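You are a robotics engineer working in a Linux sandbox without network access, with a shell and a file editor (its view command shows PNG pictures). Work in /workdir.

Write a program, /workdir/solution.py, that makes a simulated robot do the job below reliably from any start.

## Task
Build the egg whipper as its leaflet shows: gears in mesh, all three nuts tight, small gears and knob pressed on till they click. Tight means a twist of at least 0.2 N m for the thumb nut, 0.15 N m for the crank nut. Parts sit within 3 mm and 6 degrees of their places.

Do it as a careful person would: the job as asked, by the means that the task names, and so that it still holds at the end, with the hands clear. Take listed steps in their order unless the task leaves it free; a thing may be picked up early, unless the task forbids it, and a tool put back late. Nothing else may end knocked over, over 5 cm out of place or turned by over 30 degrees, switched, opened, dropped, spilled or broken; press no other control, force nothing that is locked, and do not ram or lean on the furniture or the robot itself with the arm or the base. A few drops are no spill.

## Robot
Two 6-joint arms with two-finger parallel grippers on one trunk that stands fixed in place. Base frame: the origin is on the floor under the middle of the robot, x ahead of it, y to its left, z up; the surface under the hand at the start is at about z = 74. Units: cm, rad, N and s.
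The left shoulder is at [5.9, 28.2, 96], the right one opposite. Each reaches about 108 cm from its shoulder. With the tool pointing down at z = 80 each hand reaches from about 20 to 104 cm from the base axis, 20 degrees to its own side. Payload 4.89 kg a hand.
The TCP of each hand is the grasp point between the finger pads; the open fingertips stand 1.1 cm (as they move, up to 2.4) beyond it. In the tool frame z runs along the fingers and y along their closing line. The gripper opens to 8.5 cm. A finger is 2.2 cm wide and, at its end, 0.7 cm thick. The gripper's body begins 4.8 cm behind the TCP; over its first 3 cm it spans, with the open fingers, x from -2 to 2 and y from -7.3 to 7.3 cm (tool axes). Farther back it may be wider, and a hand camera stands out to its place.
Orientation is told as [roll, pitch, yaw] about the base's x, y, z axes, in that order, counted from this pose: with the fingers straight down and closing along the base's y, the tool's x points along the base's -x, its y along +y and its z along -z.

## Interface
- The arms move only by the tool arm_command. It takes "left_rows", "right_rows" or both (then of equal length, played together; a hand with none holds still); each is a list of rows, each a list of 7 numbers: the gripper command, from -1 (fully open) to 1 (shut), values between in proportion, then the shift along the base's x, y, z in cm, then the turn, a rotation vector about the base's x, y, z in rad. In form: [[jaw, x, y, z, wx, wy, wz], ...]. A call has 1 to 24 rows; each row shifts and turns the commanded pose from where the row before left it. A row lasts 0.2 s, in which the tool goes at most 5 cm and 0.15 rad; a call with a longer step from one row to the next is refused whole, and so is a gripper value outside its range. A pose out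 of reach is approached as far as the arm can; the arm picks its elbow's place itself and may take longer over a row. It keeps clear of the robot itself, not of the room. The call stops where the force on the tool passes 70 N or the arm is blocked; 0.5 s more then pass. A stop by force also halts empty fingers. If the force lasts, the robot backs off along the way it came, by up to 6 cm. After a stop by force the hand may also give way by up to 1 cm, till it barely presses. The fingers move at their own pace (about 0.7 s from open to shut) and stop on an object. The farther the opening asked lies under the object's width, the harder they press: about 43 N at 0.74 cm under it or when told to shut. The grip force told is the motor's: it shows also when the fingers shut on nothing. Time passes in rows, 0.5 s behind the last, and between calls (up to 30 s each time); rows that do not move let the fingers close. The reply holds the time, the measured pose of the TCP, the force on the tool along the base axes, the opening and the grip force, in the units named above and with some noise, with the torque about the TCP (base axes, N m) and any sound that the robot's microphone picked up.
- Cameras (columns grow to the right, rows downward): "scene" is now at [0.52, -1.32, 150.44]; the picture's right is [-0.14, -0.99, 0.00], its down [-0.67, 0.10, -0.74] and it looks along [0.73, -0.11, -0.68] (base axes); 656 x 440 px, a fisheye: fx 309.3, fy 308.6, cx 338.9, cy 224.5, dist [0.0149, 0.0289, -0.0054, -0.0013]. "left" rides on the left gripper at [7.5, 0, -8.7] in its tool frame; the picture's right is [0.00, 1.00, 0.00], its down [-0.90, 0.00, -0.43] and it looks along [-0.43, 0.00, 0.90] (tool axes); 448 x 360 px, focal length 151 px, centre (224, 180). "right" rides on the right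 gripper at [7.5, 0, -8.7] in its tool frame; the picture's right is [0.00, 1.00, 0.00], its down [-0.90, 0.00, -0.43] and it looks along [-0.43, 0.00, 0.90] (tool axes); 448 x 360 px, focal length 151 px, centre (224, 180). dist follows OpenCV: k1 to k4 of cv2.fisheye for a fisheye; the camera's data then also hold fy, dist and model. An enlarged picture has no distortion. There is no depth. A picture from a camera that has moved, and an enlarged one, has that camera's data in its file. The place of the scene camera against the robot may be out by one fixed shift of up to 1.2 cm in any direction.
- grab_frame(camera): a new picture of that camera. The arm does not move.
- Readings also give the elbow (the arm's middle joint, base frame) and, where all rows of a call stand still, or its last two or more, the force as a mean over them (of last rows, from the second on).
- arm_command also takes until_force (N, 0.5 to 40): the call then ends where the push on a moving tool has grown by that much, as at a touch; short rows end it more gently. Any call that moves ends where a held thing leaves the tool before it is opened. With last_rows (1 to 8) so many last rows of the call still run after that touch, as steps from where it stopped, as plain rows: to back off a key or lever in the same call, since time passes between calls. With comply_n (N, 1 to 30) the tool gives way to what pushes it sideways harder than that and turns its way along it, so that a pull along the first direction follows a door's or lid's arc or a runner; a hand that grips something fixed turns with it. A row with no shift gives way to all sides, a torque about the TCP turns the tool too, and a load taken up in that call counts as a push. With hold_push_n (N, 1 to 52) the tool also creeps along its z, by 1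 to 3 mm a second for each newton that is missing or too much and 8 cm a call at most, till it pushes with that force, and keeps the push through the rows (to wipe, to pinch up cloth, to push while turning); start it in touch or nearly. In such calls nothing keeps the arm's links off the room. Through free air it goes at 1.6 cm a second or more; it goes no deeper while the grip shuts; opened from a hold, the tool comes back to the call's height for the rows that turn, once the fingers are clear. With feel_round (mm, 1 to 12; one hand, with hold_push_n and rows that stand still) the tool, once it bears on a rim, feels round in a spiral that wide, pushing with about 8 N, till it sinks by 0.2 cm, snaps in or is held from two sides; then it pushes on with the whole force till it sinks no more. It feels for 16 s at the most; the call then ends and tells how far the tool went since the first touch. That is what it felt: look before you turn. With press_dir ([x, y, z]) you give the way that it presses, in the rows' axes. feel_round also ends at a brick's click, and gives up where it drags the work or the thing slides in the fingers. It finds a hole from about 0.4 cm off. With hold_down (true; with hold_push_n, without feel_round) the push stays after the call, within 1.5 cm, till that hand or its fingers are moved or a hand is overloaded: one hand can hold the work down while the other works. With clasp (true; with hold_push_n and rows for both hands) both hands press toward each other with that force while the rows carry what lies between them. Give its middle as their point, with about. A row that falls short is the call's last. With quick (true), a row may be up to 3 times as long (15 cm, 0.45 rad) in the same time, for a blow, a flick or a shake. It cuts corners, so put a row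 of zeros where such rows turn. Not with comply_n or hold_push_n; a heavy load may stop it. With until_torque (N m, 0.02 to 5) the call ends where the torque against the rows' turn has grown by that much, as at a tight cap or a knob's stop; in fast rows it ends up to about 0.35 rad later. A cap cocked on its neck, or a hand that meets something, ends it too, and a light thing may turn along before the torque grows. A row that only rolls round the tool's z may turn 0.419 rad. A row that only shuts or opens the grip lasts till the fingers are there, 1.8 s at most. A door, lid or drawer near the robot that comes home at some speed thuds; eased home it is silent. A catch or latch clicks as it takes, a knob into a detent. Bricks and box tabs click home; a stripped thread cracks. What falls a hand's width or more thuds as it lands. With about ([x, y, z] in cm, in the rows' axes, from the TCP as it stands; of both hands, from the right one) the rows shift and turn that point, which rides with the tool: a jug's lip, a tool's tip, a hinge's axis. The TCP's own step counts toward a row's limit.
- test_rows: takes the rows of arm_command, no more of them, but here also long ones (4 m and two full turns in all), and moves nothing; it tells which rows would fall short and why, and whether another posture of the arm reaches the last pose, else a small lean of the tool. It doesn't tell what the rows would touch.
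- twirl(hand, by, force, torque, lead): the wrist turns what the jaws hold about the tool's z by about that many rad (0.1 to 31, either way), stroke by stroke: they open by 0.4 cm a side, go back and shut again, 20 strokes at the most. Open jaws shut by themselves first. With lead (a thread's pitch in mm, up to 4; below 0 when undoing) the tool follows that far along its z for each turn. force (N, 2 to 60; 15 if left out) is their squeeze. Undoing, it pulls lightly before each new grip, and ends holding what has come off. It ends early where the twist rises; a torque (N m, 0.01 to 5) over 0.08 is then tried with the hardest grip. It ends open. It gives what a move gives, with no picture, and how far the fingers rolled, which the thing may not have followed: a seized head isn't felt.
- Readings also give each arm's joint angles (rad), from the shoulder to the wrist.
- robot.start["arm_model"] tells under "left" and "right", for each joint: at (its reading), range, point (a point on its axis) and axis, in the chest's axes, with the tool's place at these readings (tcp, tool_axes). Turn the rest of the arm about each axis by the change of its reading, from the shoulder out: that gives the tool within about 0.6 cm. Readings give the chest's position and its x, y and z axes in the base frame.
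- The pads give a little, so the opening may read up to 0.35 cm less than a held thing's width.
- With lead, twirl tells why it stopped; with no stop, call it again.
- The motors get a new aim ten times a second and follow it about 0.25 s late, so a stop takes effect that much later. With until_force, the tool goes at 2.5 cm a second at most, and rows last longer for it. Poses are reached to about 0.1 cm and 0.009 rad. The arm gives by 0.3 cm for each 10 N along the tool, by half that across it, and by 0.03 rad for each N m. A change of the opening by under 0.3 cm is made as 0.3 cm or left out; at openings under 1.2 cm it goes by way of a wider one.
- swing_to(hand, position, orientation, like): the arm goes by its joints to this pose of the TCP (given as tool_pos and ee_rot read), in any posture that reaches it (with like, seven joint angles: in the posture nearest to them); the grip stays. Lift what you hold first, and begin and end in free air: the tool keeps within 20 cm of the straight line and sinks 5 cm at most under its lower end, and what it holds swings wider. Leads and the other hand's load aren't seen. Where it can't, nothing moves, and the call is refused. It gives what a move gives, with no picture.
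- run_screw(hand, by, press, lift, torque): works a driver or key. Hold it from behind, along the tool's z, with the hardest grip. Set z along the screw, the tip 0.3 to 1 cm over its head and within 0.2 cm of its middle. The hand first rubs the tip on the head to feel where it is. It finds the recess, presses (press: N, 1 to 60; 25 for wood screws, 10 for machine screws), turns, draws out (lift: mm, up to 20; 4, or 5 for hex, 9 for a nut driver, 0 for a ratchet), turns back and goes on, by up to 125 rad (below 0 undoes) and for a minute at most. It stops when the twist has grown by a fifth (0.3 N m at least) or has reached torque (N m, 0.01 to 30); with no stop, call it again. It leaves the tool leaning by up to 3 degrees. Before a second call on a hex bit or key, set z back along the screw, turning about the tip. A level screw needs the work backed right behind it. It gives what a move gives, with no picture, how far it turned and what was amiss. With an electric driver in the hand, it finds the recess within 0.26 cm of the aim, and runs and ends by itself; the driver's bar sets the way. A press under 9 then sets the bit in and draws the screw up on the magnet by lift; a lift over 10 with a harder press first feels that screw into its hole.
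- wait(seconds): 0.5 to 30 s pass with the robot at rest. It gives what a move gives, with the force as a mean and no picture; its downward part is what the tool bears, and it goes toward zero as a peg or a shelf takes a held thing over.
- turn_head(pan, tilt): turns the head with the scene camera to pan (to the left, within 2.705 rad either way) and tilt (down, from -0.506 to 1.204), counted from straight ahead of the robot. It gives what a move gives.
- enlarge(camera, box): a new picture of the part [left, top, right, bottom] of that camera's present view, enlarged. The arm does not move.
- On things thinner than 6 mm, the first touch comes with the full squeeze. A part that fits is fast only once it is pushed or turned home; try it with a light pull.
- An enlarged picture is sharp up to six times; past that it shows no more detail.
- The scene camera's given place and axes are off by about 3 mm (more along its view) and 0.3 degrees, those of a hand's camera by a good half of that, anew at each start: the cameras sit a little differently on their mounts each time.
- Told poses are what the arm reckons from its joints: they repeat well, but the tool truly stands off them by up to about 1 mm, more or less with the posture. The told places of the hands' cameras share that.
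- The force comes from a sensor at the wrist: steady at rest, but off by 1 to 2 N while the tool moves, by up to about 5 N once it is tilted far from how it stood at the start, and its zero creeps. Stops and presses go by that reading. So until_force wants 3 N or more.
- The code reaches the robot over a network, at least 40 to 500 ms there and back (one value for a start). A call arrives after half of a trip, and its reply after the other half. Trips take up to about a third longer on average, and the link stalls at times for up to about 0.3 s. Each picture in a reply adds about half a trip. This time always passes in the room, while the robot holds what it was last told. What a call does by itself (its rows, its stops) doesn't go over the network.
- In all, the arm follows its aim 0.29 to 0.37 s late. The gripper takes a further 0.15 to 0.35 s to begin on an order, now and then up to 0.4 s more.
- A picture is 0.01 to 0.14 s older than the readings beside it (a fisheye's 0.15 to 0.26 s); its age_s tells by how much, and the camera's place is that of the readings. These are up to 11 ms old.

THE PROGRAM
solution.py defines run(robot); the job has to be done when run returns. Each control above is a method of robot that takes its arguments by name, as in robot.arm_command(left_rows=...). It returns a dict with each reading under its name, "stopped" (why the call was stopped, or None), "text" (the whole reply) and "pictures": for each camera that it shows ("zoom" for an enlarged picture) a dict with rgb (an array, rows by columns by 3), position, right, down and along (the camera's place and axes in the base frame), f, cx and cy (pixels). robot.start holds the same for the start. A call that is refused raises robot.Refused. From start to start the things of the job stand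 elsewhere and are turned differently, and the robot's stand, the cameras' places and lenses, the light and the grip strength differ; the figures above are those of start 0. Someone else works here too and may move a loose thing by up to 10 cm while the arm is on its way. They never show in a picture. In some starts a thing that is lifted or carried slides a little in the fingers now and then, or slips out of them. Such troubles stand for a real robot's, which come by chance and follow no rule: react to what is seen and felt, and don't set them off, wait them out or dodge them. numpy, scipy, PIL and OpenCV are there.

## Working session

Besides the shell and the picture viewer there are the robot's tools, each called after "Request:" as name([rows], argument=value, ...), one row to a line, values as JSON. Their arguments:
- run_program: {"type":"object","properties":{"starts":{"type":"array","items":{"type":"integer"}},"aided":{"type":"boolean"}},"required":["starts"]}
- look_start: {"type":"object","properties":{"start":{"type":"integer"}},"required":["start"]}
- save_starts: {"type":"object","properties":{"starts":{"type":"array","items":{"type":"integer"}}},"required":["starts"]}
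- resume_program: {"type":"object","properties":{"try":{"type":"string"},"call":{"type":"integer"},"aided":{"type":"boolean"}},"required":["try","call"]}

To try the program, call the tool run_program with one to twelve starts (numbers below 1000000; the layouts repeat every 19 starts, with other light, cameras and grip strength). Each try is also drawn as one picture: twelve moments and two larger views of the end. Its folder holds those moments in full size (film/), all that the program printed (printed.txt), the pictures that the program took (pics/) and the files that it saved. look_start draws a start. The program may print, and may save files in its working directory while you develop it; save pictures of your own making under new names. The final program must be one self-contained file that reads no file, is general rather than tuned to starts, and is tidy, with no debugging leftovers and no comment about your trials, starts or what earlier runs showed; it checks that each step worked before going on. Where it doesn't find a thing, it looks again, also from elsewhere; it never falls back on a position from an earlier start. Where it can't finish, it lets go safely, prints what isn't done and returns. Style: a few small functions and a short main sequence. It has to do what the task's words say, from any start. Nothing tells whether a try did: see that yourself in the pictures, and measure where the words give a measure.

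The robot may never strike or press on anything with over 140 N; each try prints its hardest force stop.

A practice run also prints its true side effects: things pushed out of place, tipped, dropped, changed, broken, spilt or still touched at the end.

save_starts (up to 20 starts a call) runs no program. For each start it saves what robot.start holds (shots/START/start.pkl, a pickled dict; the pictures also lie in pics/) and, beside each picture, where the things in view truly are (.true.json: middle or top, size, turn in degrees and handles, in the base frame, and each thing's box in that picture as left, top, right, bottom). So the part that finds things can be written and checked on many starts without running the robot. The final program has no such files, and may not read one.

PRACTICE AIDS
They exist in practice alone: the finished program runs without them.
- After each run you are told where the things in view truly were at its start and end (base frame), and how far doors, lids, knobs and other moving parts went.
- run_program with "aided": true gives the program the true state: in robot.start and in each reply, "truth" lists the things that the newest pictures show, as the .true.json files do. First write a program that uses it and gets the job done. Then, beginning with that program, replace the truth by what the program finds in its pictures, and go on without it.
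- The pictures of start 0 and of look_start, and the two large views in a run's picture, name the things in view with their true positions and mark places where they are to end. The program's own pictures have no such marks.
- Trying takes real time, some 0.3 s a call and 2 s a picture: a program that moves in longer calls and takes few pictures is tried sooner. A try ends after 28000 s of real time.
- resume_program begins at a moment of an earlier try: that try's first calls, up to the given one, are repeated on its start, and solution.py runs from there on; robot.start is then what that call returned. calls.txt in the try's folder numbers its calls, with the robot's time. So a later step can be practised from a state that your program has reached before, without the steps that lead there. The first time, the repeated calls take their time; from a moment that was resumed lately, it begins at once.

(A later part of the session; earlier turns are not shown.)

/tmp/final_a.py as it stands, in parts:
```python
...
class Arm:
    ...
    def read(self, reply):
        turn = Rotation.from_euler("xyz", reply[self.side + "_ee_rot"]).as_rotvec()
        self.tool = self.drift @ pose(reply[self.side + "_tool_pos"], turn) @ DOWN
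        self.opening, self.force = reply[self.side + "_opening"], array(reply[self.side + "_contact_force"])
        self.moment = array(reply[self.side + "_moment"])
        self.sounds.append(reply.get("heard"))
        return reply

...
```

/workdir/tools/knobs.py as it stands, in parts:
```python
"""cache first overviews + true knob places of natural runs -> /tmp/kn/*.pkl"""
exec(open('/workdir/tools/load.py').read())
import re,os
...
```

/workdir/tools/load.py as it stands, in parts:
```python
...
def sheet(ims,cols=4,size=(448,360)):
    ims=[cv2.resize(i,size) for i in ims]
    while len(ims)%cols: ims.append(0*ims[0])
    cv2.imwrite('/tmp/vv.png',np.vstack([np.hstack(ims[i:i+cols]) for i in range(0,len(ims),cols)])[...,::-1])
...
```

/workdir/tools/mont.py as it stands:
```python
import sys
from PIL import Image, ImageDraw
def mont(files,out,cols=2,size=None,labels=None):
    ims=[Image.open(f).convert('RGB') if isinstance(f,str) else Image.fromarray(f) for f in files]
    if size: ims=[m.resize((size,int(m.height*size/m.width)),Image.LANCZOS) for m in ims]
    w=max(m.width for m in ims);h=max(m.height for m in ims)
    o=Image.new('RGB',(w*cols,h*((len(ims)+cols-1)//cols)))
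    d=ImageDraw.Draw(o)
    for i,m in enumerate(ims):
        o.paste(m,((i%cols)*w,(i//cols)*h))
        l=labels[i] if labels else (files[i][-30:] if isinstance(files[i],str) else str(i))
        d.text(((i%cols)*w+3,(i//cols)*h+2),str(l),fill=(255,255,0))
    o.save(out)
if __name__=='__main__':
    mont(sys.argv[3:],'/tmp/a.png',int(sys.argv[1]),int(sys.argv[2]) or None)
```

Request:
run_program(starts=[162,163,164,165,166,167,168,169,170,171])

```text
start 162: the program ran to its end; ended at 1287 s after 537 calls; force stops 0; side effects: none; picture: runs/049_start162/film.png
truly, at the start (base frame, cm): whipper base middle [63.8, -5.4, 81.2], turned -86.0 degrees; whipper bowl middle [45.1, -15.9, 77.8], turned 125.0 degrees; gear deck middle [67.0, 18.9, 76.6], turned -94.0 degrees; bridge plate middle [80.1, 18.0, 75.8], turned -94.0 degrees; beater middle [58.4, -20.7, 78.2], turned 60.0 degrees; beater middle [90.0, -34.1, 78.2], turned -100.0 degrees; large gear middle [81.1, -10.4, 78.5], turned 118.0 degrees; spacer sleeve middle [48.4, 16.5, 75.3], turned -46.0 degrees; spacer sleeve middle [55.5, 21.8, 75.3], turned 131.0 degrees; crank arm middle [83.2, 2.7, 75.2], turned -86.0 degrees; funnel middle [44.1, -37.9, 77.3], turned -175.0 degrees; yolk strainer middle [84.5, -50.4, 74.9], turned -68.0 degrees; small gear middle [59.6, -34.0, 74.8], turned -27.0 degrees; small gear middle [97.2, -46.0, 74.8], turned -21.0 degrees; thumb nut middle [88.8, 20.4, 74.8], turned 0.0 degrees; thumb nut middle [93.7, 29.0, 74.8], turned 63.0 degrees
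truly, at the end (base frame, cm): whipper base middle [63.8, -5.3, 81.2], turned -86.0 degrees; whipper bowl middle [64.6, -5.3, 79.4], turned 144.0 degrees; gear deck middle [64.5, -5.3, 84.5], turned -86.0 degrees; bridge plate middle [66.2, -5.1, 86.8], turned -86.0 degrees; beater middle [62.3, -3.3, 81.5], turned -11.0 degrees; beater middle [62.7, -7.5, 81.5], turned -22.0 degrees; large gear middle [67.6, -1.6, 88.3], turned -73.0 degrees; spacer sleeve middle [63.9, 2.8, 85.1], turned -47.0 degrees; spacer sleeve middle [64.9, -13.5, 85.1], turned 130.0 degrees; crank arm middle [66.7, 0.9, 92.0], turned 109.0 degrees; funnel middle [67.7, -8.5, 86.1], turned -110.0 degrees; yolk strainer middle [67.6, -8.5, 89.4], turned -68.0 degrees; small gear middle [62.3, -3.3, 85.4], turned -89.0 degrees; small gear middle [62.7, -7.5, 85.4], turned 60.0 degrees; thumb nut middle [63.9, 2.9, 88.0], turned -25.0 degrees; thumb nut middle [65.0, -13.5, 88.0], turned 27.0 degrees
The egg whipper is built.

start 163: the program ran to its end; ended at 1252 s after 508 calls; force stops 0; side effects: none; picture: runs/049_start163/film.png
truly, at the start (base frame, cm): whipper base middle [50.6, -5.2, 81.2], turned 97.0 degrees; whipper bowl middle [58.7, -26.8, 77.8], turned -113.0 degrees; gear deck middle [34.9, 29.4, 76.1], turned 123.0 degrees; bridge plate middle [70.0, 15.7, 75.8], turned -98.0 degrees; beater middle [41.7, -20.9, 78.2], turned -37.0 degrees; beater middle [82.2, -53.3, 78.2], turned -159.0 degrees; large gear middle [66.2, -7.7, 78.5], turned 112.0 degrees; spacer sleeve middle [33.4, 0.5, 75.3], turned -152.0 degrees; spacer sleeve middle [58.6, 32.9, 75.3], turned -19.0 degrees; crank arm middle [78.1, 20.7, 75.2], turned -102.0 degrees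; funnel middle [74.0, -38.8, 80.1], turned -92.0 degrees; yolk strainer middle [88.6, -41.3, 74.9], turned -117.0 degrees; small gear middle [60.5, -40.7, 74.8], turned 134.0 degrees; small gear middle [87.2, -31.7, 74.8], turned -80.0 degrees; thumb nut middle [77.2, 29.9, 74.8], turned -132.0 degrees; thumb nut middle [65.8, 34.8, 74.8], turned 163.0 degrees
truly, at the end (base frame, cm): whipper base middle [50.6, -5.2, 81.2], turned 97.0 degrees; whipper bowl middle [49.9, -5.2, 79.4], turned -94.0 degrees; gear deck middle [50.0, -5.3, 84.5], turned 97.0 degrees; bridge plate middle [48.2, -5.5, 86.8], turned 97.0 degrees; beater middle [51.7, -3.0, 81.5], turned 55.0 degrees; large gear middle [47.0, -9.2, 88.3], turned -160.0 degrees; spacer sleeve middle [50.9, -13.4, 85.1], turned -151.0 degrees; spacer sleeve middle [48.9, 2.8, 85.1], turned -24.0 degrees; crank arm middle [48.3, -11.6, 92.0], turned -61.0 degrees; funnel middle [46.7, -2.2, 86.1], turned -84.0 degrees; yolk strainer middle [46.7, -2.2, 89.4], turned -115.0 degrees; small gear middle [52.3, -7.1, 85.4], turned 96.0 degrees; small gear middle [51.7, -3.0, 85.4], turned 1.0 degrees; thumb nut middle [49.0, 2.9, 88.0], turned -173.0 degrees; thumb nut middle [51.0, -13.4, 88.0], turned 135.0 degrees; crank nut middle [47.0, -9.2, 92.5], turned -104.0 degrees
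The egg whipper is built.

start 164: the program ran to its end; ended at 1448 s after 698 calls; force stops 0; side effects: none; picture: runs/049_start164/film.png
truly, at the start (base frame, cm): whipper base middle [48.5, -9.7, 81.2], turned -11.0 degrees; whipper bowl middle [59.7, -33.3, 77.8], turned -98.0 degrees; gear deck middle [47.8, 11.4, 76.6], turned 13.0 degrees; bridge plate middle [64.9, 11.8, 75.8], turned -94.0 degrees; beater middle [73.5, -31.3, 79.0], turned -88.0 degrees; beater middle [60.4, -46.7, 78.2], turned -164.0 degrees; large gear middle [66.6, -16.8, 78.5], turned 99.0 degrees; spacer sleeve middle [44.9, 25.6, 75.3], turned 147.0 degrees; spacer sleeve middle [68.4, 25.1, 75.3], turned 32.0 degrees; crank arm middle [74.7, -2.1, 75.2], turned 70.0 degrees; funnel middle [92.9, -46.0, 77.3], turned 175.0 degrees; yolk strainer middle [93.1, -36.4, 74.9], turned -135.0 degrees; small gear middle [36.3, -27.6, 74.8], turned -119.0 degrees; small gear middle [84.2, -36.3, 74.8], turned 48.0 degrees; thumb nut middle [70.4, 37.7, 74.8], turned -78.0 degrees; thumb nut middle [65.5, 36.8, 74.8], turned 91.0 degrees
truly, at the end (base frame, cm): whipper base middle [48.5, -9.6, 81.2], turned -11.0 degrees; whipper bowl middle [48.5, -8.9, 79.4], turned -151.0 degrees; gear deck middle [48.5, -9.0, 84.5], turned -11.0 degrees; bridge plate middle [48.9, -7.2, 86.8], turned -11.0 degrees; beater middle [46.0, -10.6, 81.5], turned 4.0 degrees; beater middle [50.2, -11.3, 81.5], turned 146.0 degrees; large gear middle [45.7, -5.0, 88.3], turned -168.0 degrees; spacer sleeve middle [40.5, -7.4, 85.1], turned -179.0 degrees; spacer sleeve middle [56.6, -10.6, 85.1], turned 13.0 degrees; crank arm middle [43.1, -5.5, 92.0], turned -170.0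 degrees; funnel middle [52.6, -6.7, 86.1], turned -157.0 degrees; yolk strainer middle [52.7, -6.7, 89.4], turned -151.0 degrees; small gear middle [46.0, -10.6, 85.4], turned -29.0 degrees; small gear middle [50.2, -11.3, 85.4], turned -30.0 degrees; thumb nut middle [40.5, -7.4, 88.0], turned -102.0 degrees; thumb nut middle [56.6, -10.5, 88.0], turned -39.0 degrees
Trouble: the left arm stopped: stopped in row 4 (left hand): the held thing left the tool; the commanded pose is now the measured one.
Trouble: the right arm stopped: stopped in row 5 (right hand): the held thing left the tool; the commanded pose is now the measured one.
Trouble: the funnel has ridden up in the fingers.
The egg whipper is built.

start 165: the program ran to its end; ended at 1438 s after 533 calls; force stops 0; side effects: none; picture: runs/049_start165/film.png
truly, at the start (base frame, cm): whipper base middle [52.0, -2.4, 81.2], turned 173.0 degrees; whipper bowl middle [63.6, -30.6, 77.8], turned -75.0 degrees; gear deck middle [62.7, 18.9, 76.6], turned -88.0 degrees; bridge plate middle [75.8, 19.4, 75.8], turned -88.0 degrees; beater middle [52.5, -15.7, 78.2], turned -44.0 degrees; beater middle [87.2, -54.8, 78.2], turned 1.0 degrees; large gear middle [73.5, -4.5, 78.5], turned 104.0 degrees; spacer sleeve middle [40.4, 25.1, 75.3], turned 117.0 degrees; spacer sleeve middle [52.4, 14.7, 75.3], turned -93.0 degrees; crank arm middle [65.3, 31.9, 75.2], turned -178.0 degrees; funnel middle [96.2, -32.3, 77.3], turned 74.0 degrees; yolk strainer middle [96.7, -45.7, 74.9], turned 126.0 degrees; small gear middle [49.0, -42.0, 74.8], turned -108.0 degrees; small gear middle [45.1, -27.2, 74.8], turned -104.0 degrees; thumb nut middle [49.0, 43.4, 74.8], turned -64.0 degrees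; thumb nut middle [45.4, 13.7, 74.8], turned -89.0 degrees
truly, at the end (base frame, cm): whipper base middle [52.0, -2.4, 81.2], turned 173.0 degrees; whipper bowl middle [51.9, -3.0, 79.4], turned -126.0 degrees; gear deck middle [52.0, -3.0, 84.5], turned 173.0 degrees; bridge plate middle [51.8, -4.8, 86.8], turned 173.0 degrees; beater middle [54.4, -1.2, 81.5], turned 137.0 degrees; beater middle [50.2, -0.8, 81.5], turned 150.0 degrees; large gear middle [55.1, -6.8, 88.3], turned -76.0 degrees; spacer sleeve middle [43.9, -2.0, 85.1], turned 120.0 degrees; spacer sleeve middle [60.1, -4.0, 85.1], turned -98.0 degrees; crank arm middle [57.7, -6.2, 92.0], turned 13.0 degrees; funnel middle [48.3, -5.5, 86.1], turned 5.0 degrees; yolk strainer middle [48.2, -5.5, 89.4], turned 120.0 degrees; small gear middle [50.2, -0.8, 85.4], turned 63.0 degrees; small gear middle [54.4, -1.2, 85.4], turned 66.0 degrees; thumb nut middle [60.1, -4.0, 88.0], turned -95.0 degrees; thumb nut middle [43.8, -2.0, 88.0], turned -118.0 degrees
Trouble: the funnel has ridden up in the fingers.
The egg whipper is built.

start 166: the program ran to its end; ended at 1255 s after 550 calls; force stops 0; side effects: none; picture: runs/049_start166/film.png
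truly, at the start (base frame, cm): whipper base middle [66.6, -2.3, 81.2], turned -89.0 degrees; whipper bowl middle [63.1, -30.4, 77.8], turned -84.0 degrees; gear deck middle [59.0, 41.6, 75.2], turned -21.0 degrees; bridge plate middle [75.2, 19.8, 75.8], turned -91.0 degrees; beater middle [85.3, -24.9, 78.2], turned -69.0 degrees; beater middle [103.0, -33.2, 78.2], turned 174.0 degrees; large gear middle [80.2, -12.1, 78.5], turned -86.0 degrees; spacer sleeve middle [46.4, 0.1, 75.3], turned -154.0 degrees; spacer sleeve middle [50.4, 12.2, 75.3], turned -8.0 degrees; crank arm middle [81.8, 5.6, 75.2], turned 6.0 degrees; funnel middle [77.5, -34.3, 80.1], turned -90.0 degrees; yolk strainer middle [86.9, -37.7, 74.9], turned 92.0 degrees; small gear middle [41.9, -20.9, 74.8], turned -178.0 degrees; small gear middle [45.7, -10.0, 74.8], turned 53.0 degrees; thumb nut middle [93.2, 31.7, 74.8], turned -59.0 degrees; thumb nut middle [71.0, 43.4, 74.8], turned 7.0 degrees
truly, at the end (base frame, cm): whipper base middle [66.7, -2.3, 81.2], turned -89.0 degrees; whipper bowl middle [67.1, -2.3, 79.4], turned -68.0 degrees; gear deck middle [67.3, -2.2, 84.5], turned -89.0 degrees; bridge plate middle [69.1, -2.2, 86.8], turned -89.0 degrees; beater middle [65.2, -0.1, 81.5], turned -7.0 degrees; beater middle [65.4, -4.4, 81.5], turned 158.0 degrees; large gear middle [70.7, 1.3, 88.3], turned 12.0 degrees; spacer sleeve middle [67.4, -10.4, 85.1], turned -153.0 degrees; spacer sleeve middle [67.2, 6.0, 85.1], turned -9.0 degrees; crank arm middle [70.0, 3.8, 92.0], turned 105.0 degrees; funnel middle [70.3, -5.8, 86.1], turned -91.0 degrees; yolk strainer middle [70.4, -5.8, 89.4], turned 127.0 degrees; small gear middle [65.2, -0.1, 85.4], turned -120.0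 degrees; small gear middle [65.4, -4.4, 85.4], turned 25.0 degrees; thumb nut middle [67.4, -10.5, 88.0], turned -91.0 degrees; thumb nut middle [67.2, 5.9, 88.0], turned -25.0 degrees
Trouble: the sleeve has moved.
The egg whipper is built.

start 167: the program ran to its end; ended at 1425 s after 566 calls; force stops 0; side effects: none; picture: runs/049_start167/film.png
truly, at the start (base frame, cm): whipper base middle [61.1, -6.4, 81.2], turned -90.0 degrees; whipper bowl middle [59.7, -24.8, 77.8], turned -91.0 degrees; gear deck middle [48.4, 17.8, 76.2], turned -7.0 degrees; bridge plate middle [72.3, 20.0, 75.8], turned -93.0 degrees; beater middle [70.9, -37.9, 78.2], turned -122.0 degrees; beater middle [93.4, -30.6, 78.2], turned 5.0 degrees; large gear middle [83.0, -11.2, 78.5], turned -82.0 degrees; spacer sleeve middle [79.8, 31.8, 75.3], turned 71.0 degrees; spacer sleeve middle [68.6, 41.8, 75.3], turned 90.0 degrees; crank arm middle [74.5, 3.1, 75.2], turned 97.0 degrees; funnel middle [79.7, -34.3, 80.1], turned -94.0 degrees; yolk strainer middle [44.0, -35.6, 74.9], turned 50.0 degrees; small gear middle [41.2, -3.0, 74.8], turned -154.0 degrees; small gear middle [101.1, -42.4, 74.8], turned -114.0 degrees; thumb nut middle [82.2, 21.7, 74.8], turned -46.0 degrees; thumb nut middle [48.5, 37.1, 74.8], turned 54.0 degrees
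truly, at the end (base frame, cm): whipper base middle [61.1, -6.3, 81.2], turned -90.0 degrees; whipper bowl middle [61.7, -6.3, 79.4], turned -80.0 degrees; gear deck middle [61.8, -6.3, 84.5], turned -90.0 degrees; bridge plate middle [63.5, -6.3, 86.8], turned -90.0 degrees; beater middle [59.8, -4.2, 81.5], turned 135.0 degrees; beater middle [59.8, -8.4, 81.5], turned 119.0 degrees; large gear middle [65.2, -2.8, 88.3], turned -80.0 degrees; spacer sleeve middle [61.7, 1.8, 85.1], turned 73.0 degrees; spacer sleeve middle [61.7, -14.5, 85.1], turned 86.0 degrees; crank arm middle [64.3, -0.3, 92.0], turned 109.0 degrees; funnel middle [64.7, -9.8, 86.1], turned -95.0 degrees; yolk strainer middle [64.8, -9.8, 89.4], turned 47.0 degrees; small gear middle [59.8, -4.2, 85.4], turned 92.0 degrees; small gear middle [59.8, -8.4, 85.4], turned -10.0 degrees; thumb nut middle [61.7, 1.9, 88.0], turned -78.0 degrees; thumb nut middle [61.7, -14.5, 88.0], turned 19.0 degrees
The egg whipper is built.

start 168: the program ran to its end; ended at 1485 s after 577 calls; force stops 0; side effects: none; picture: runs/049_start168/film.png
truly, at the start (base frame, cm): whipper base middle [67.6, -6.0, 81.2], turned -87.0 degrees; whipper bowl middle [64.5, -29.6, 77.8], turned -96.0 degrees; gear deck middle [54.1, 13.7, 76.5], turned -178.0 degrees; bridge plate middle [74.5, 17.1, 75.8], turned -93.0 degrees; beater middle [53.4, -20.3, 78.2], turned 6.0 degrees; beater middle [42.2, -28.2, 78.2], turned -126.0 degrees; large gear middle [50.2, -10.8, 78.5], turned 17.0 degrees; spacer sleeve middle [83.8, 23.9, 75.3], turned -60.0 degrees; spacer sleeve middle [73.3, 43.9, 75.3], turned 133.0 degrees; crank arm middle [85.7, 2.4, 75.2], turned -105.0 degrees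; funnel middle [91.1, -31.7, 77.3], turned 123.0 degrees; yolk strainer middle [91.8, -46.0, 74.9], turned 52.0 degrees; small gear middle [46.8, -41.8, 74.8], turned -15.0 degrees; small gear middle [61.7, -41.7, 74.8], turned 93.0 degrees; thumb nut middle [70.0, 31.7, 74.8], turned 159.0 degrees; thumb nut middle [85.9, 35.1, 74.8], turned 120.0 degrees
truly, at the end (base frame, cm): whipper base middle [67.6, -6.0, 81.2], turned -87.0 degrees; whipper bowl middle [68.1, -5.9, 79.4], turned -62.0 degrees; gear deck middle [68.3, -6.0, 84.5], turned -87.0 degrees; bridge plate middle [70.0, -5.8, 86.8], turned -87.0 degrees; beater middle [66.4, -8.2, 81.5], turned 150.0 degrees; beater middle [66.1, -3.9, 81.5], turned 61.0 degrees; large gear middle [71.5, -2.3, 88.3], turned -159.0 degrees; spacer sleeve middle [67.8, 2.2, 85.1], turned -60.0 degrees; spacer sleeve middle [68.7, -14.1, 85.1], turned 133.0 degrees; crank arm middle [70.6, 0.2, 92.0], turned 110.0 degrees; funnel middle [71.4, -9.2, 86.1], turned 127.0 degrees; yolk strainer middle [71.4, -9.2, 89.4], turned 50.0 degrees; small gear middle [66.1, -3.9, 85.4], turned 170.0 degrees; small gear middle [66.4, -8.2, 85.4], turned -81.0 degrees; thumb nut middle [68.7, -14.1, 88.0], turned 128.0 degrees; thumb nut middle [67.8, 2.2, 88.0], turned 83.0 degrees
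Trouble: the crank does not show well.
The egg whipper is built.

start 169: the program ran to its end; ended at 1314 s after 544 calls; force stops 0; side effects: none; picture: runs/049_start169/film.png
truly, at the start (base frame, cm): whipper base middle [53.2, 2.1, 81.2], turned 94.0 degrees; whipper bowl middle [53.5, -20.0, 77.8], turned -106.0 degrees; gear deck middle [64.5, 25.4, 76.6], turned -86.0 degrees; bridge plate middle [77.5, 26.3, 75.8], turned -86.0 degrees; beater middle [87.0, -26.1, 78.2], turned 155.0 degrees; beater middle [75.3, 8.5, 78.2], turned 0.0 degrees; large gear middle [69.4, -4.2, 78.5], turned 101.0 degrees; spacer sleeve middle [53.8, 17.8, 75.3], turned -180.0 degrees; spacer sleeve middle [91.9, 32.1, 75.3], turned -78.0 degrees; crank arm middle [85.4, -16.4, 75.2], turned -97.0 degrees; funnel middle [80.1, -0.6, 77.3], turned -136.0 degrees; yolk strainer middle [95.0, -46.3, 74.9], turned 165.0 degrees; small gear middle [98.1, -32.6, 74.8], turned -158.0 degrees; small gear middle [59.9, -34.2, 74.8], turned 37.0 degrees; thumb nut middle [84.0, 7.2, 74.8], turned 4.0 degrees; thumb nut middle [58.9, 52.2, 74.8], turned 63.0 degrees
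truly, at the end (base frame, cm): whipper base middle [53.2, 2.1, 81.2], turned 94.0 degrees; whipper bowl middle [52.4, 2.1, 79.4], turned -105.0 degrees; gear deck middle [52.6, 2.1, 84.5], turned 94.0 degrees; bridge plate middle [50.7, 1.9, 86.8], turned 94.0 degrees; beater middle [54.4, 4.4, 81.5], turned -28.0 degrees; beater middle [54.7, 0.1, 81.5], turned -141.0 degrees; large gear middle [49.4, -1.6, 88.3], turned 105.0 degrees; spacer sleeve middle [52.0, 10.3, 85.1], turned -179.0 degrees; spacer sleeve middle [53.0, -6.1, 85.1], turned -81.0 degrees; crank arm middle [50.2, -4.1, 92.0], turned -72.0 degrees; funnel middle [49.3, 5.4, 86.1], turned -65.0 degrees; yolk strainer middle [49.4, 5.3, 89.4], turned 167.0 degrees; small gear middle [54.4, 4.4, 85.4], turned -4.0 degrees; small gear middle [54.7, 0.1, 85.4], turned -85.0 degrees; thumb nut middle [52.0, 10.3, 88.0], turned -28.0 degrees; thumb nut middle [53.1, -6.1, 88.0], turned 30.0 degrees
Trouble: the small gear has moved.
The egg whipper is built.

start 170: the program ran to its end; ended at 1238 s after 517 calls; force stops 0; side effects: none; picture: runs/049_start170/film.png
truly, at the start (base frame, cm): whipper base middle [51.3, -13.3, 81.2], turned 87.0 degrees; whipper bowl middle [58.1, -33.4, 77.8], turned -102.0 degrees; gear deck middle [49.7, 6.9, 76.6], turned -174.0 degrees; bridge plate middle [67.3, 12.7, 75.8], turned -87.0 degrees; beater middle [71.2, -27.1, 79.0], turned -91.0 degrees; beater middle [62.8, -44.8, 78.2], turned 30.0 degrees; large gear middle [70.2, -14.8, 78.5], turned 34.0 degrees; spacer sleeve middle [52.0, 23.9, 75.3], turned -4.0 degrees; spacer sleeve middle [70.8, 25.4, 75.3], turned -105.0 degrees; crank arm middle [78.4, -4.9,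 75.2], turned 177.0 degrees; funnel middle [71.1, -39.2, 80.1], turned -91.0 degrees; yolk strainer middle [81.7, -39.7, 74.9], turned 17.0 degrees; small gear middle [33.4, -21.4, 74.8], turned -44.0 degrees; small gear middle [93.9, -51.3, 74.8], turned -35.0 degrees; thumb nut middle [74.7, 39.3, 74.8], turned -127.0 degrees; thumb nut middle [65.2, -1.7, 74.8], turned 51.0 degrees
truly, at the end (base frame, cm): whipper base middle [51.3, -13.3, 81.2], turned 87.0 degrees; whipper bowl middle [50.6, -13.2, 79.4], turned -145.0 degrees; gear deck middle [50.7, -13.3, 84.5], turned 87.0 degrees; bridge plate middle [48.9, -13.2, 86.8], turned 87.0 degrees; beater middle [52.6, -15.6, 81.5], turned -80.0 degrees; beater middle [52.7, -11.3, 81.5], turned 51.0 degrees; large gear middle [47.1, -16.7, 88.3], turned 108.0 degrees; spacer sleeve middle [51.1, -5.1, 85.1], turned -4.0 degrees; spacer sleeve middle [50.3, -21.5, 85.1], turned -82.0 degrees; crank arm middle [47.9, -19.1, 92.0], turned -73.0 degrees; funnel middle [47.9, -9.6, 86.1], turned -90.0 degrees; yolk strainer middle [48.0, -9.6, 89.4], turned 13.0 degrees; small gear middle [52.6, -15.6, 85.4], turned -49.0 degrees; small gear middle [52.7, -11.3, 85.4], turned -24.0 degrees; thumb nut middle [51.1, -5.1, 88.0], turned -156.0 degrees; thumb nut middle [50.3, -21.5, 88.0], turned 17.0 degrees
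Trouble: the crank nut has moved.
The egg whipper is built.

start 171: the program ran to its end; ended at 1309 s after 514 calls; force stops 0; side effects: none; picture: runs/049_start171/film.png
truly, at the start (base frame, cm): whipper base middle [50.4, -4.6, 81.2], turned 104.0 degrees; whipper bowl middle [57.3, -26.9, 77.8], turned -71.0 degrees; gear deck middle [47.9, 19.6, 76.2], turned -4.0 degrees; bridge plate middle [70.0, 17.7, 75.8], turned -100.0 degrees; beater middle [85.8, -41.4, 78.2], turned 165.0 degrees; beater middle [63.9, -39.7, 78.2], turned 174.0 degrees; large gear middle [71.4, -10.2, 78.5], turned 31.0 degrees; spacer sleeve middle [60.8, 35.2, 75.3], turned -49.0 degrees; spacer sleeve middle [45.0, 30.0, 75.3], turned -47.0 degrees; crank arm middle [71.3, 1.0, 75.2], turned -61.0 degrees; funnel middle [95.5, -29.4, 77.3], turned -68.0 degrees; yolk strainer middle [82.7, -34.4, 74.9], turned 80.0 degrees; small gear middle [38.3, -26.9, 74.8], turned -76.0 degrees; small gear middle [42.5, -35.0, 74.8], turned 21.0 degrees; thumb nut middle [79.0, 27.5, 74.8], turned -52.0 degrees; thumb nut middle [42.2, 40.8, 74.8], turned 52.0 degrees
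truly, at the end (base frame, cm): whipper base middle [50.4, -4.6, 81.2], turned 104.0 degrees; whipper bowl middle [49.7, -4.8, 79.4], turned -55.0 degrees; gear deck middle [49.8, -4.7, 84.5], turned 104.0 degrees; bridge plate middle [48.0, -5.2, 86.8], turned 104.0 degrees; beater middle [52.3, -6.3, 81.5], turned 46.0 degrees; beater middle [51.2, -2.2, 81.5], turned -37.0 degrees; large gear middle [47.3, -9.0, 88.3], turned 25.0 degrees; spacer sleeve middle [47.8, 3.3, 85.1], turned -47.0 degrees; spacer sleeve middle [51.7, -12.7, 85.1], turned -61.0 degrees; crank arm middle [48.5, -11.3, 92.0], turned -63.0 degrees; funnel middle [46.2, -2.0, 86.1], turned -40.0 degrees; yolk strainer middle [46.1, -2.0, 89.4], turned 98.0 degrees; small gear middle [52.3, -6.3, 85.4], turned 163.0 degrees; small gear middle [51.2, -2.2, 85.4], turned 158.0 degrees; thumb nut middle [47.9, 3.2, 88.0], turned -82.0 degrees; thumb nut middle [51.7, -12.7, 88.0], turned 35.0 degrees
Trouble: the right arm stopped: stopped in row 4 (right hand): the held thing left the tool; the commanded pose is now the measured one.
The egg whipper is built.
```

```bash
cd /workdir; ls runs/049_start162 runs/049_start162/film; ls runs/049_start162/pics | sort -n | tail -4; tail -5 runs/049_start162/calls.txt; cat > /tmp/ends.py <<'E'
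exec(open('/workdir/tools/load.py').read())
ims=[]
for s in range(162,172):
    F=sorted(glob.glob(f'/workdir/runs/049_start{s}/pics/*_zoom.png'),key=lambda f:int(f.split('/')[-1].split('_')[0]))
    for f in F[::-1][:14]:
        j=json.load(open(f.replace('.png','.json')))
    # the last wide look over the whole assembly
    wide=[f for f in F[-9:]]
    best=min(wide,key=lambda f:json.load(open(f.replace('.png','.json')))['f'])
    im=cv2.imread(best)[...,::-1].copy(); cv2.putText(im,str(s),(5,22),0,.8,(255,0,255),2); ims.append(im)
sheet(ims,cols=4,size=(400,320))
E
python3 /tmp/ends.py
```

```text
runs/049_start162:
calls.txt
film
film.png
pics
printed.txt
solution.py

runs/049_start162/film:
00_0s.png
01_60s.png
02_83s.png
03_121s.png
04_173s.png
05_223s.png
06_317s.png
07_393s.png
08_618s.png
09_981s.png
10_1102s.png
11_1287s.png
582_zoom.json
582_zoom.png
586_zoom.json
586_zoom.png
533 1280.3 s arm_command
534 1280.5 s enlarge
535 1281.9 s wait
536 1283.1 s wait
537 1286.9 s arm_command
```

View /tmp/vv.png

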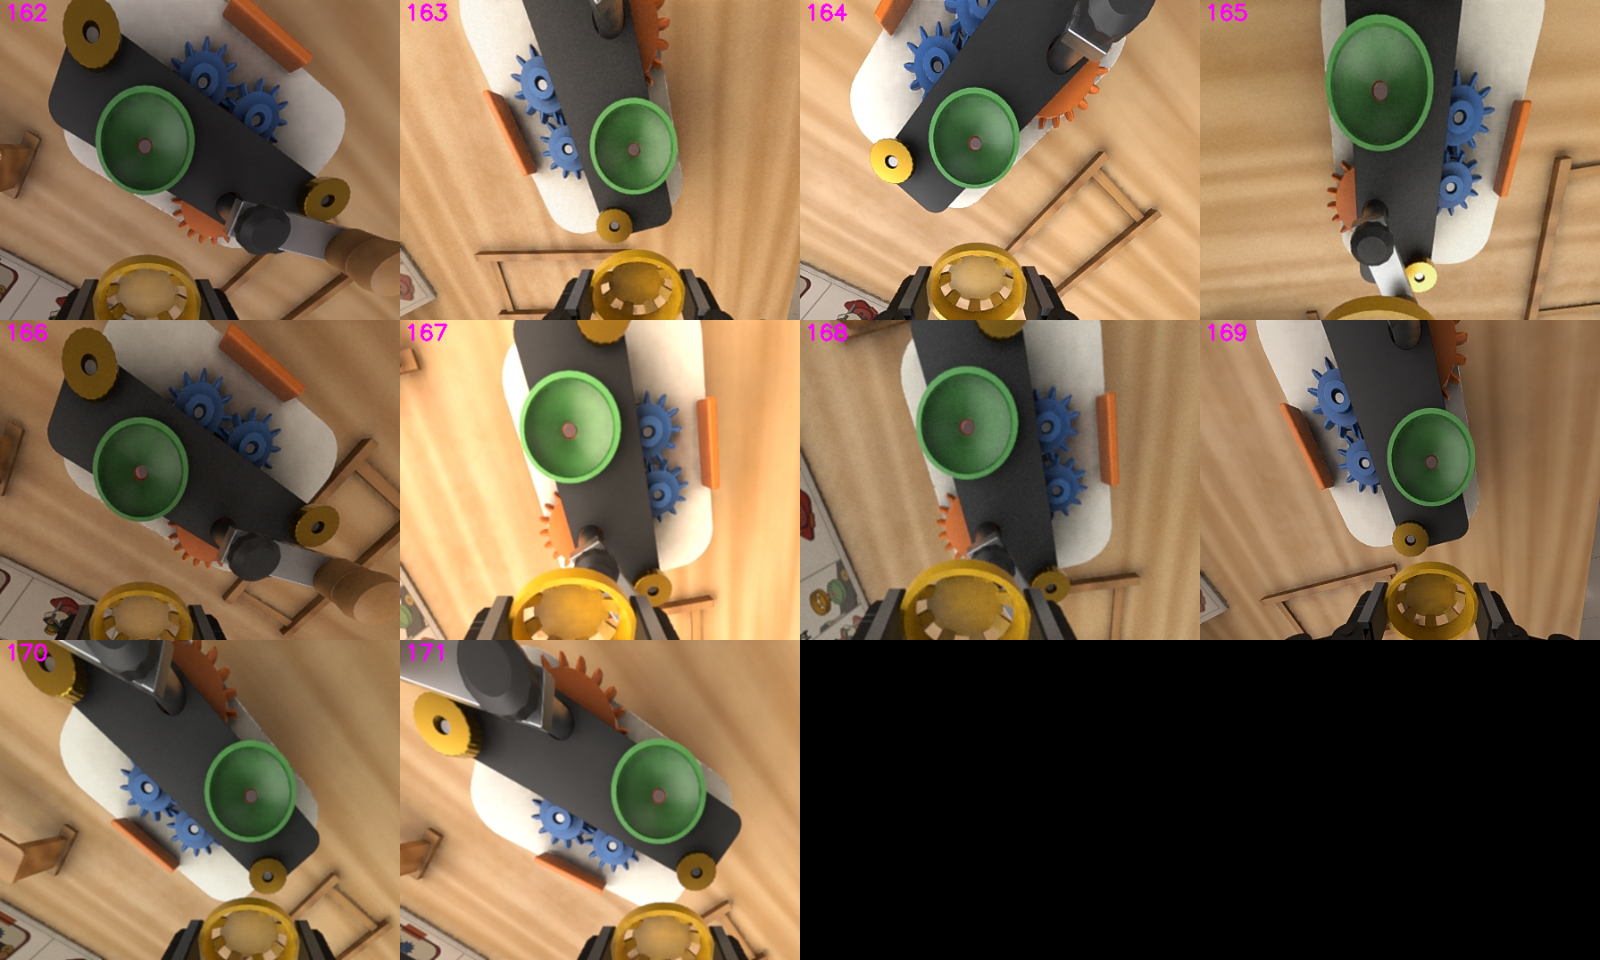

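View /workdir/runs/049_start164/film.png

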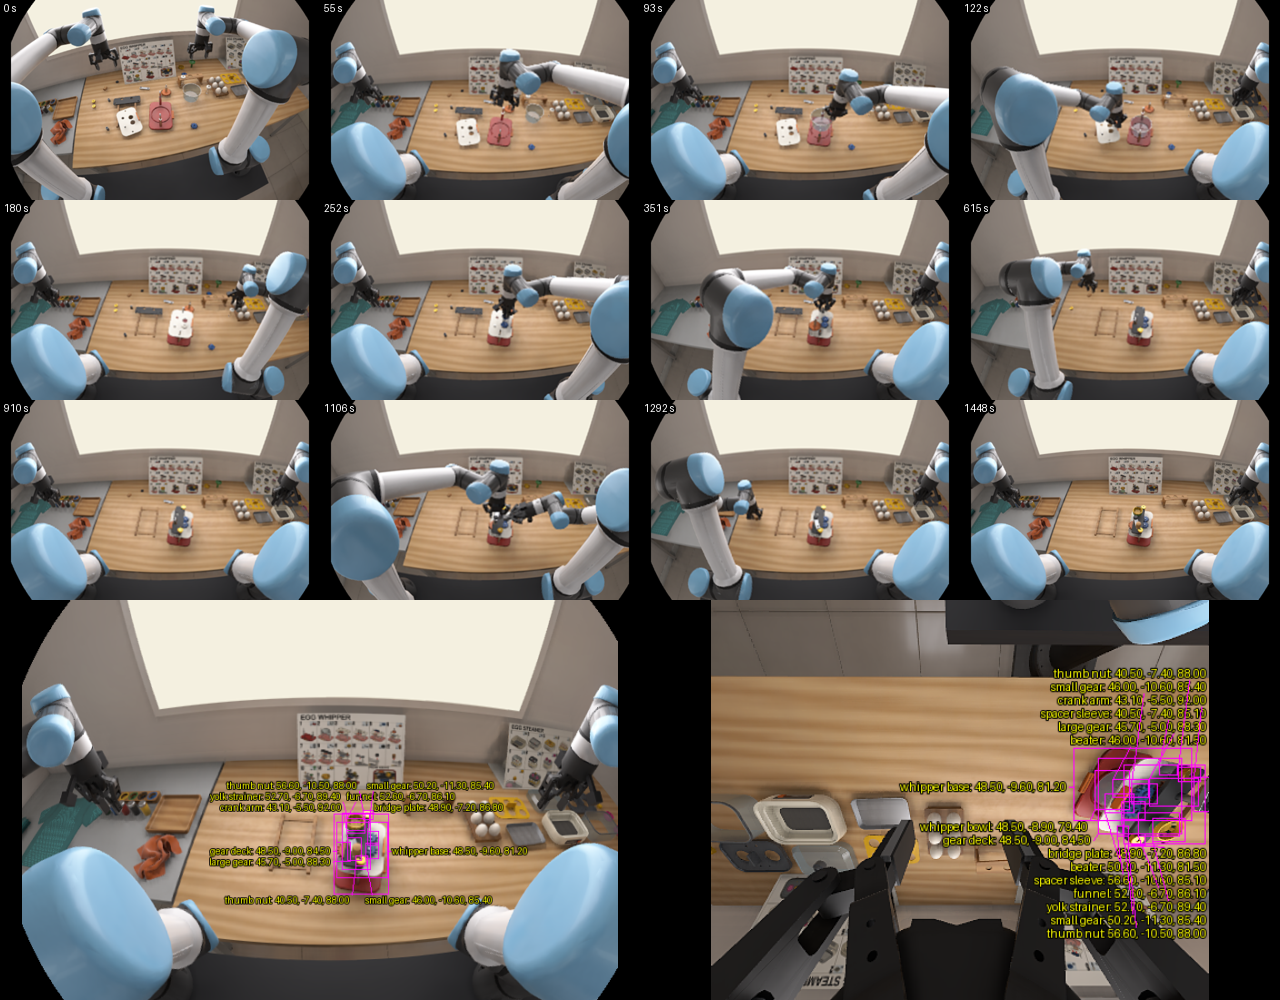

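```bash
cd /workdir; cat > /tmp/ends2.py <<'E'
import cv2,glob,numpy as np
ims=[]
for s in range(162,172):
    im=cv2.imread(sorted(glob.glob(f'/workdir/runs/049_start{s}/film/11_*.png'))[0]); f=im.astype(float)+8
    red=(np.log(f[...,2]/f[...,1])>0.55)&(np.log(f[...,0]/f[...,1])>-0.12)&(f[...,2]>70); h,w=red.shape
    red[:,:int(.38*w)]=0; red[:,int(.68*w):]=0; red[:int(.45*h)]=0; red[int(.8*h):]=0
    y,x=[int(np.median(a)) for a in np.nonzero(red)]
    c=cv2.resize(im[y-78:y+22,x-40:x+40],None,fx=4.2,fy=4.2,interpolation=cv2.INTER_CUBIC); cv2.putText(c,str(s),(5,22),0,.8,(255,0,255),2); ims.append(c)
cv2.imwrite('/tmp/vv.png',np.vstack([np.hstack(ims[:5]),np.hstack(ims[5:])]))
E
python3 /tmp/ends2.py; cmp solution.py /tmp/final_a.py && cmp solution.py runs/049_start162/solution.py && echo same
```

```text
same
```

View /tmp/vv.png

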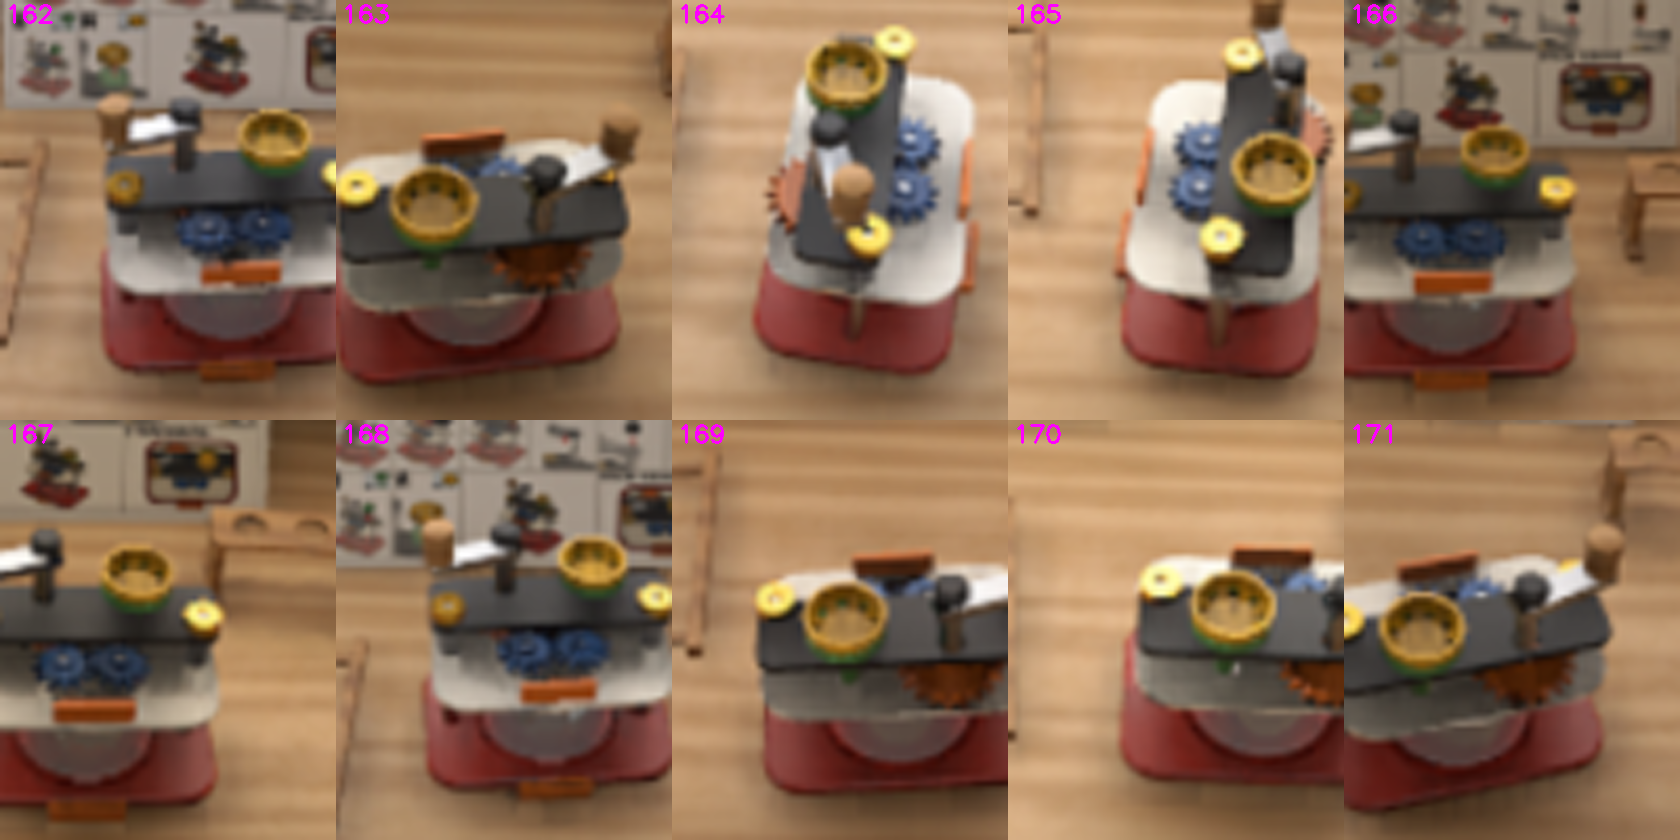

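```bash
cd /workdir && cmp solution.py /tmp/final_a.py && echo same && cat /tmp/ends2.py && ls runs | tail -15
```

```text
same
import cv2,glob,numpy as np
ims=[]
for s in range(162,172):
    im=cv2.imread(sorted(glob.glob(f'/workdir/runs/049_start{s}/film/11_*.png'))[0]); f=im.astype(float)+8
    red=(np.log(f[...,2]/f[...,1])>0.55)&(np.log(f[...,0]/f[...,1])>-0.12)&(f[...,2]>70); h,w=red.shape
    red[:,:int(.38*w)]=0; red[:,int(.68*w):]=0; red[:int(.45*h)]=0; red[int(.8*h):]=0
    y,x=[int(np.median(a)) for a in np.nonzero(red)]
    c=cv2.resize(im[y-78:y+22,x-40:x+40],None,fx=4.2,fy=4.2,interpolation=cv2.INTER_CUBIC); cv2.putText(c,str(s),(5,22),0,.8,(255,0,255),2); ims.append(c)
cv2.imwrite('/tmp/vv.png',np.vstack([np.hstack(ims[:5]),np.hstack(ims[5:])]))
046_start159
046_start160
046_start161
047_start157
048_start156
049_start162
049_start163
049_start164
049_start165
049_start166
049_start167
049_start168
049_start169
049_start170
049_start171
```

```bash
cd /workdir && cat > /tmp/ends3.py <<'E'
import cv2,glob,numpy as np
ims=[]
for s in (166,167,169,170):
    im=cv2.imread(sorted(glob.glob(f'/workdir/runs/049_start{s}/film/11_*.png'))[0]); f=im.astype(float)+8
    red=(np.log(f[...,2]/f[...,1])>0.55)&(np.log(f[...,0]/f[...,1])>-0.12)&(f[...,2]>70); h,w=red.shape
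    red[:,:int(.38*w)]=0; red[:,int(.68*w):]=0; red[:int(.45*h)]=0; red[int(.8*h):]=0
    y,x=[int(np.median(a)) for a in np.nonzero(red)]
    c=cv2.resize(im[y-85:y+30,x-80:x+80],None,fx=4.5,fy=4.5,interpolation=cv2.INTER_CUBIC); cv2.putText(c,str(s),(5,22),0,.8,(255,0,255),2); ims.append(c)
cv2.imwrite('/tmp/vv.png',np.vstack([np.hstack(ims[:2]),np.hstack(ims[2:])]))
E
python3 /tmp/ends3.py; for s in 162 163 164 165 166 167 168 169 170 171; do echo "== $s"; tail -n 8 runs/049_start$s/printed.txt; done
```

```text
== 162
The egg whipper is built.
== 163
The egg whipper is built.
== 164
Trouble: the left arm stopped: stopped in row 4 (left hand): the held thing left the tool; the commanded pose is now the measured one.
Trouble: the right arm stopped: stopped in row 5 (right hand): the held thing left the tool; the commanded pose is now the measured one.
Trouble: the funnel has ridden up in the fingers.
The egg whipper is built.
== 165
Trouble: the funnel has ridden up in the fingers.
The egg whipper is built.
== 166
Trouble: the sleeve has moved.
The egg whipper is built.
== 167
The egg whipper is built.
== 168
Trouble: the crank does not show well.
The egg whipper is built.
== 169
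Trouble: the small gear has moved.
The egg whipper is built.
== 170
Trouble: the crank nut has moved.
The egg whipper is built.
== 171
Trouble: the right arm stopped: stopped in row 4 (right hand): the held thing left the tool; the commanded pose is now the measured one.
The egg whipper is built.
```

View /tmp/vv.png

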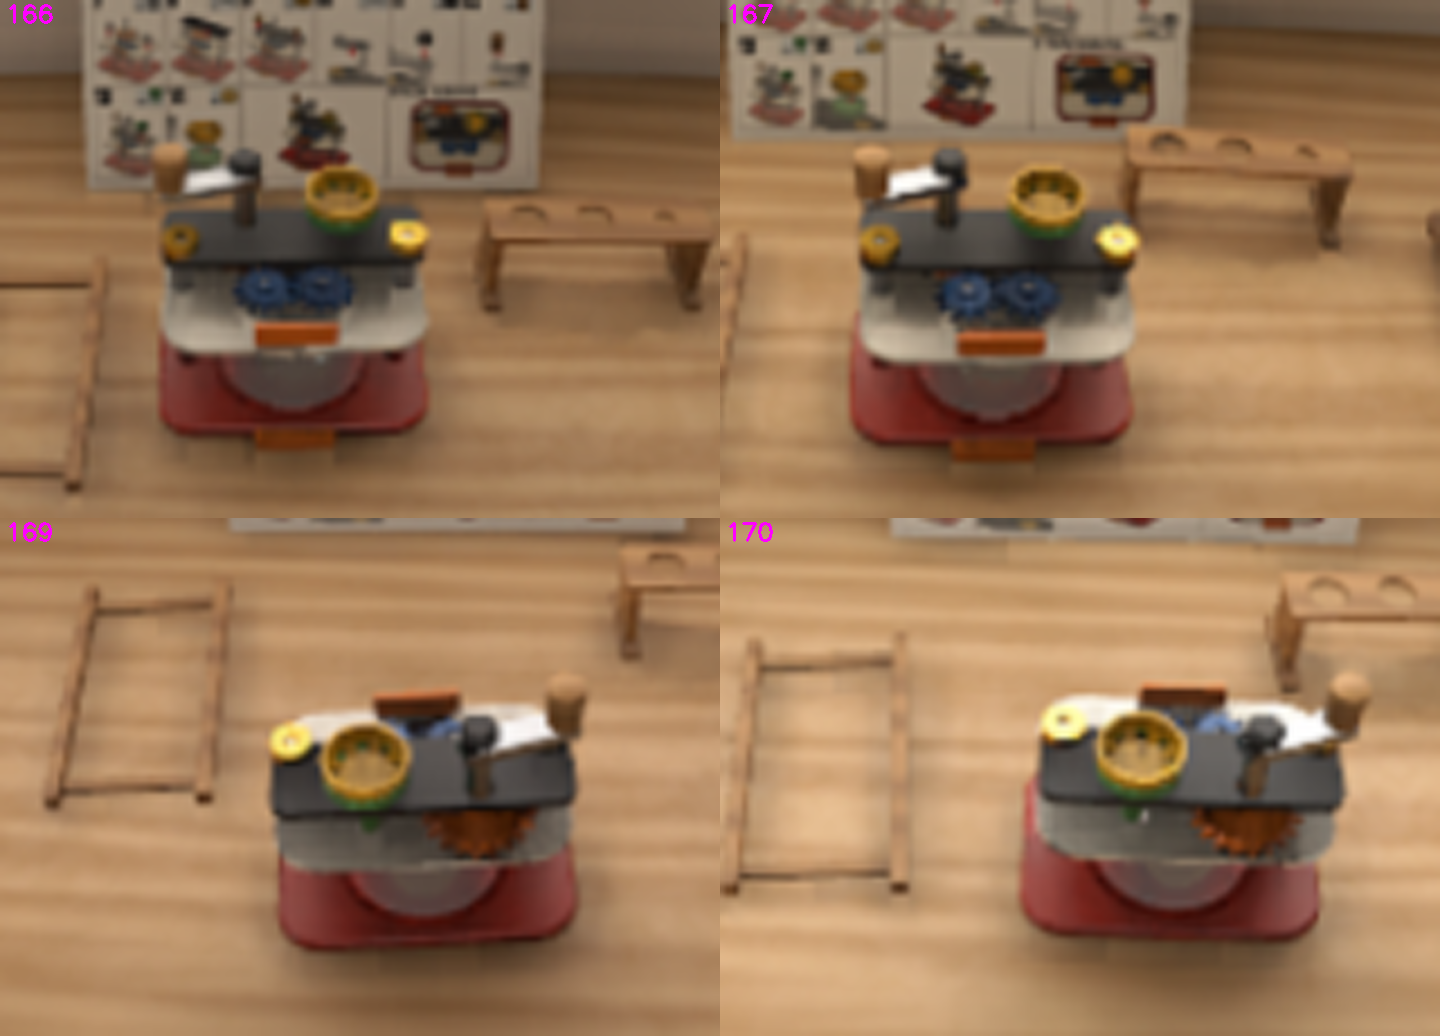

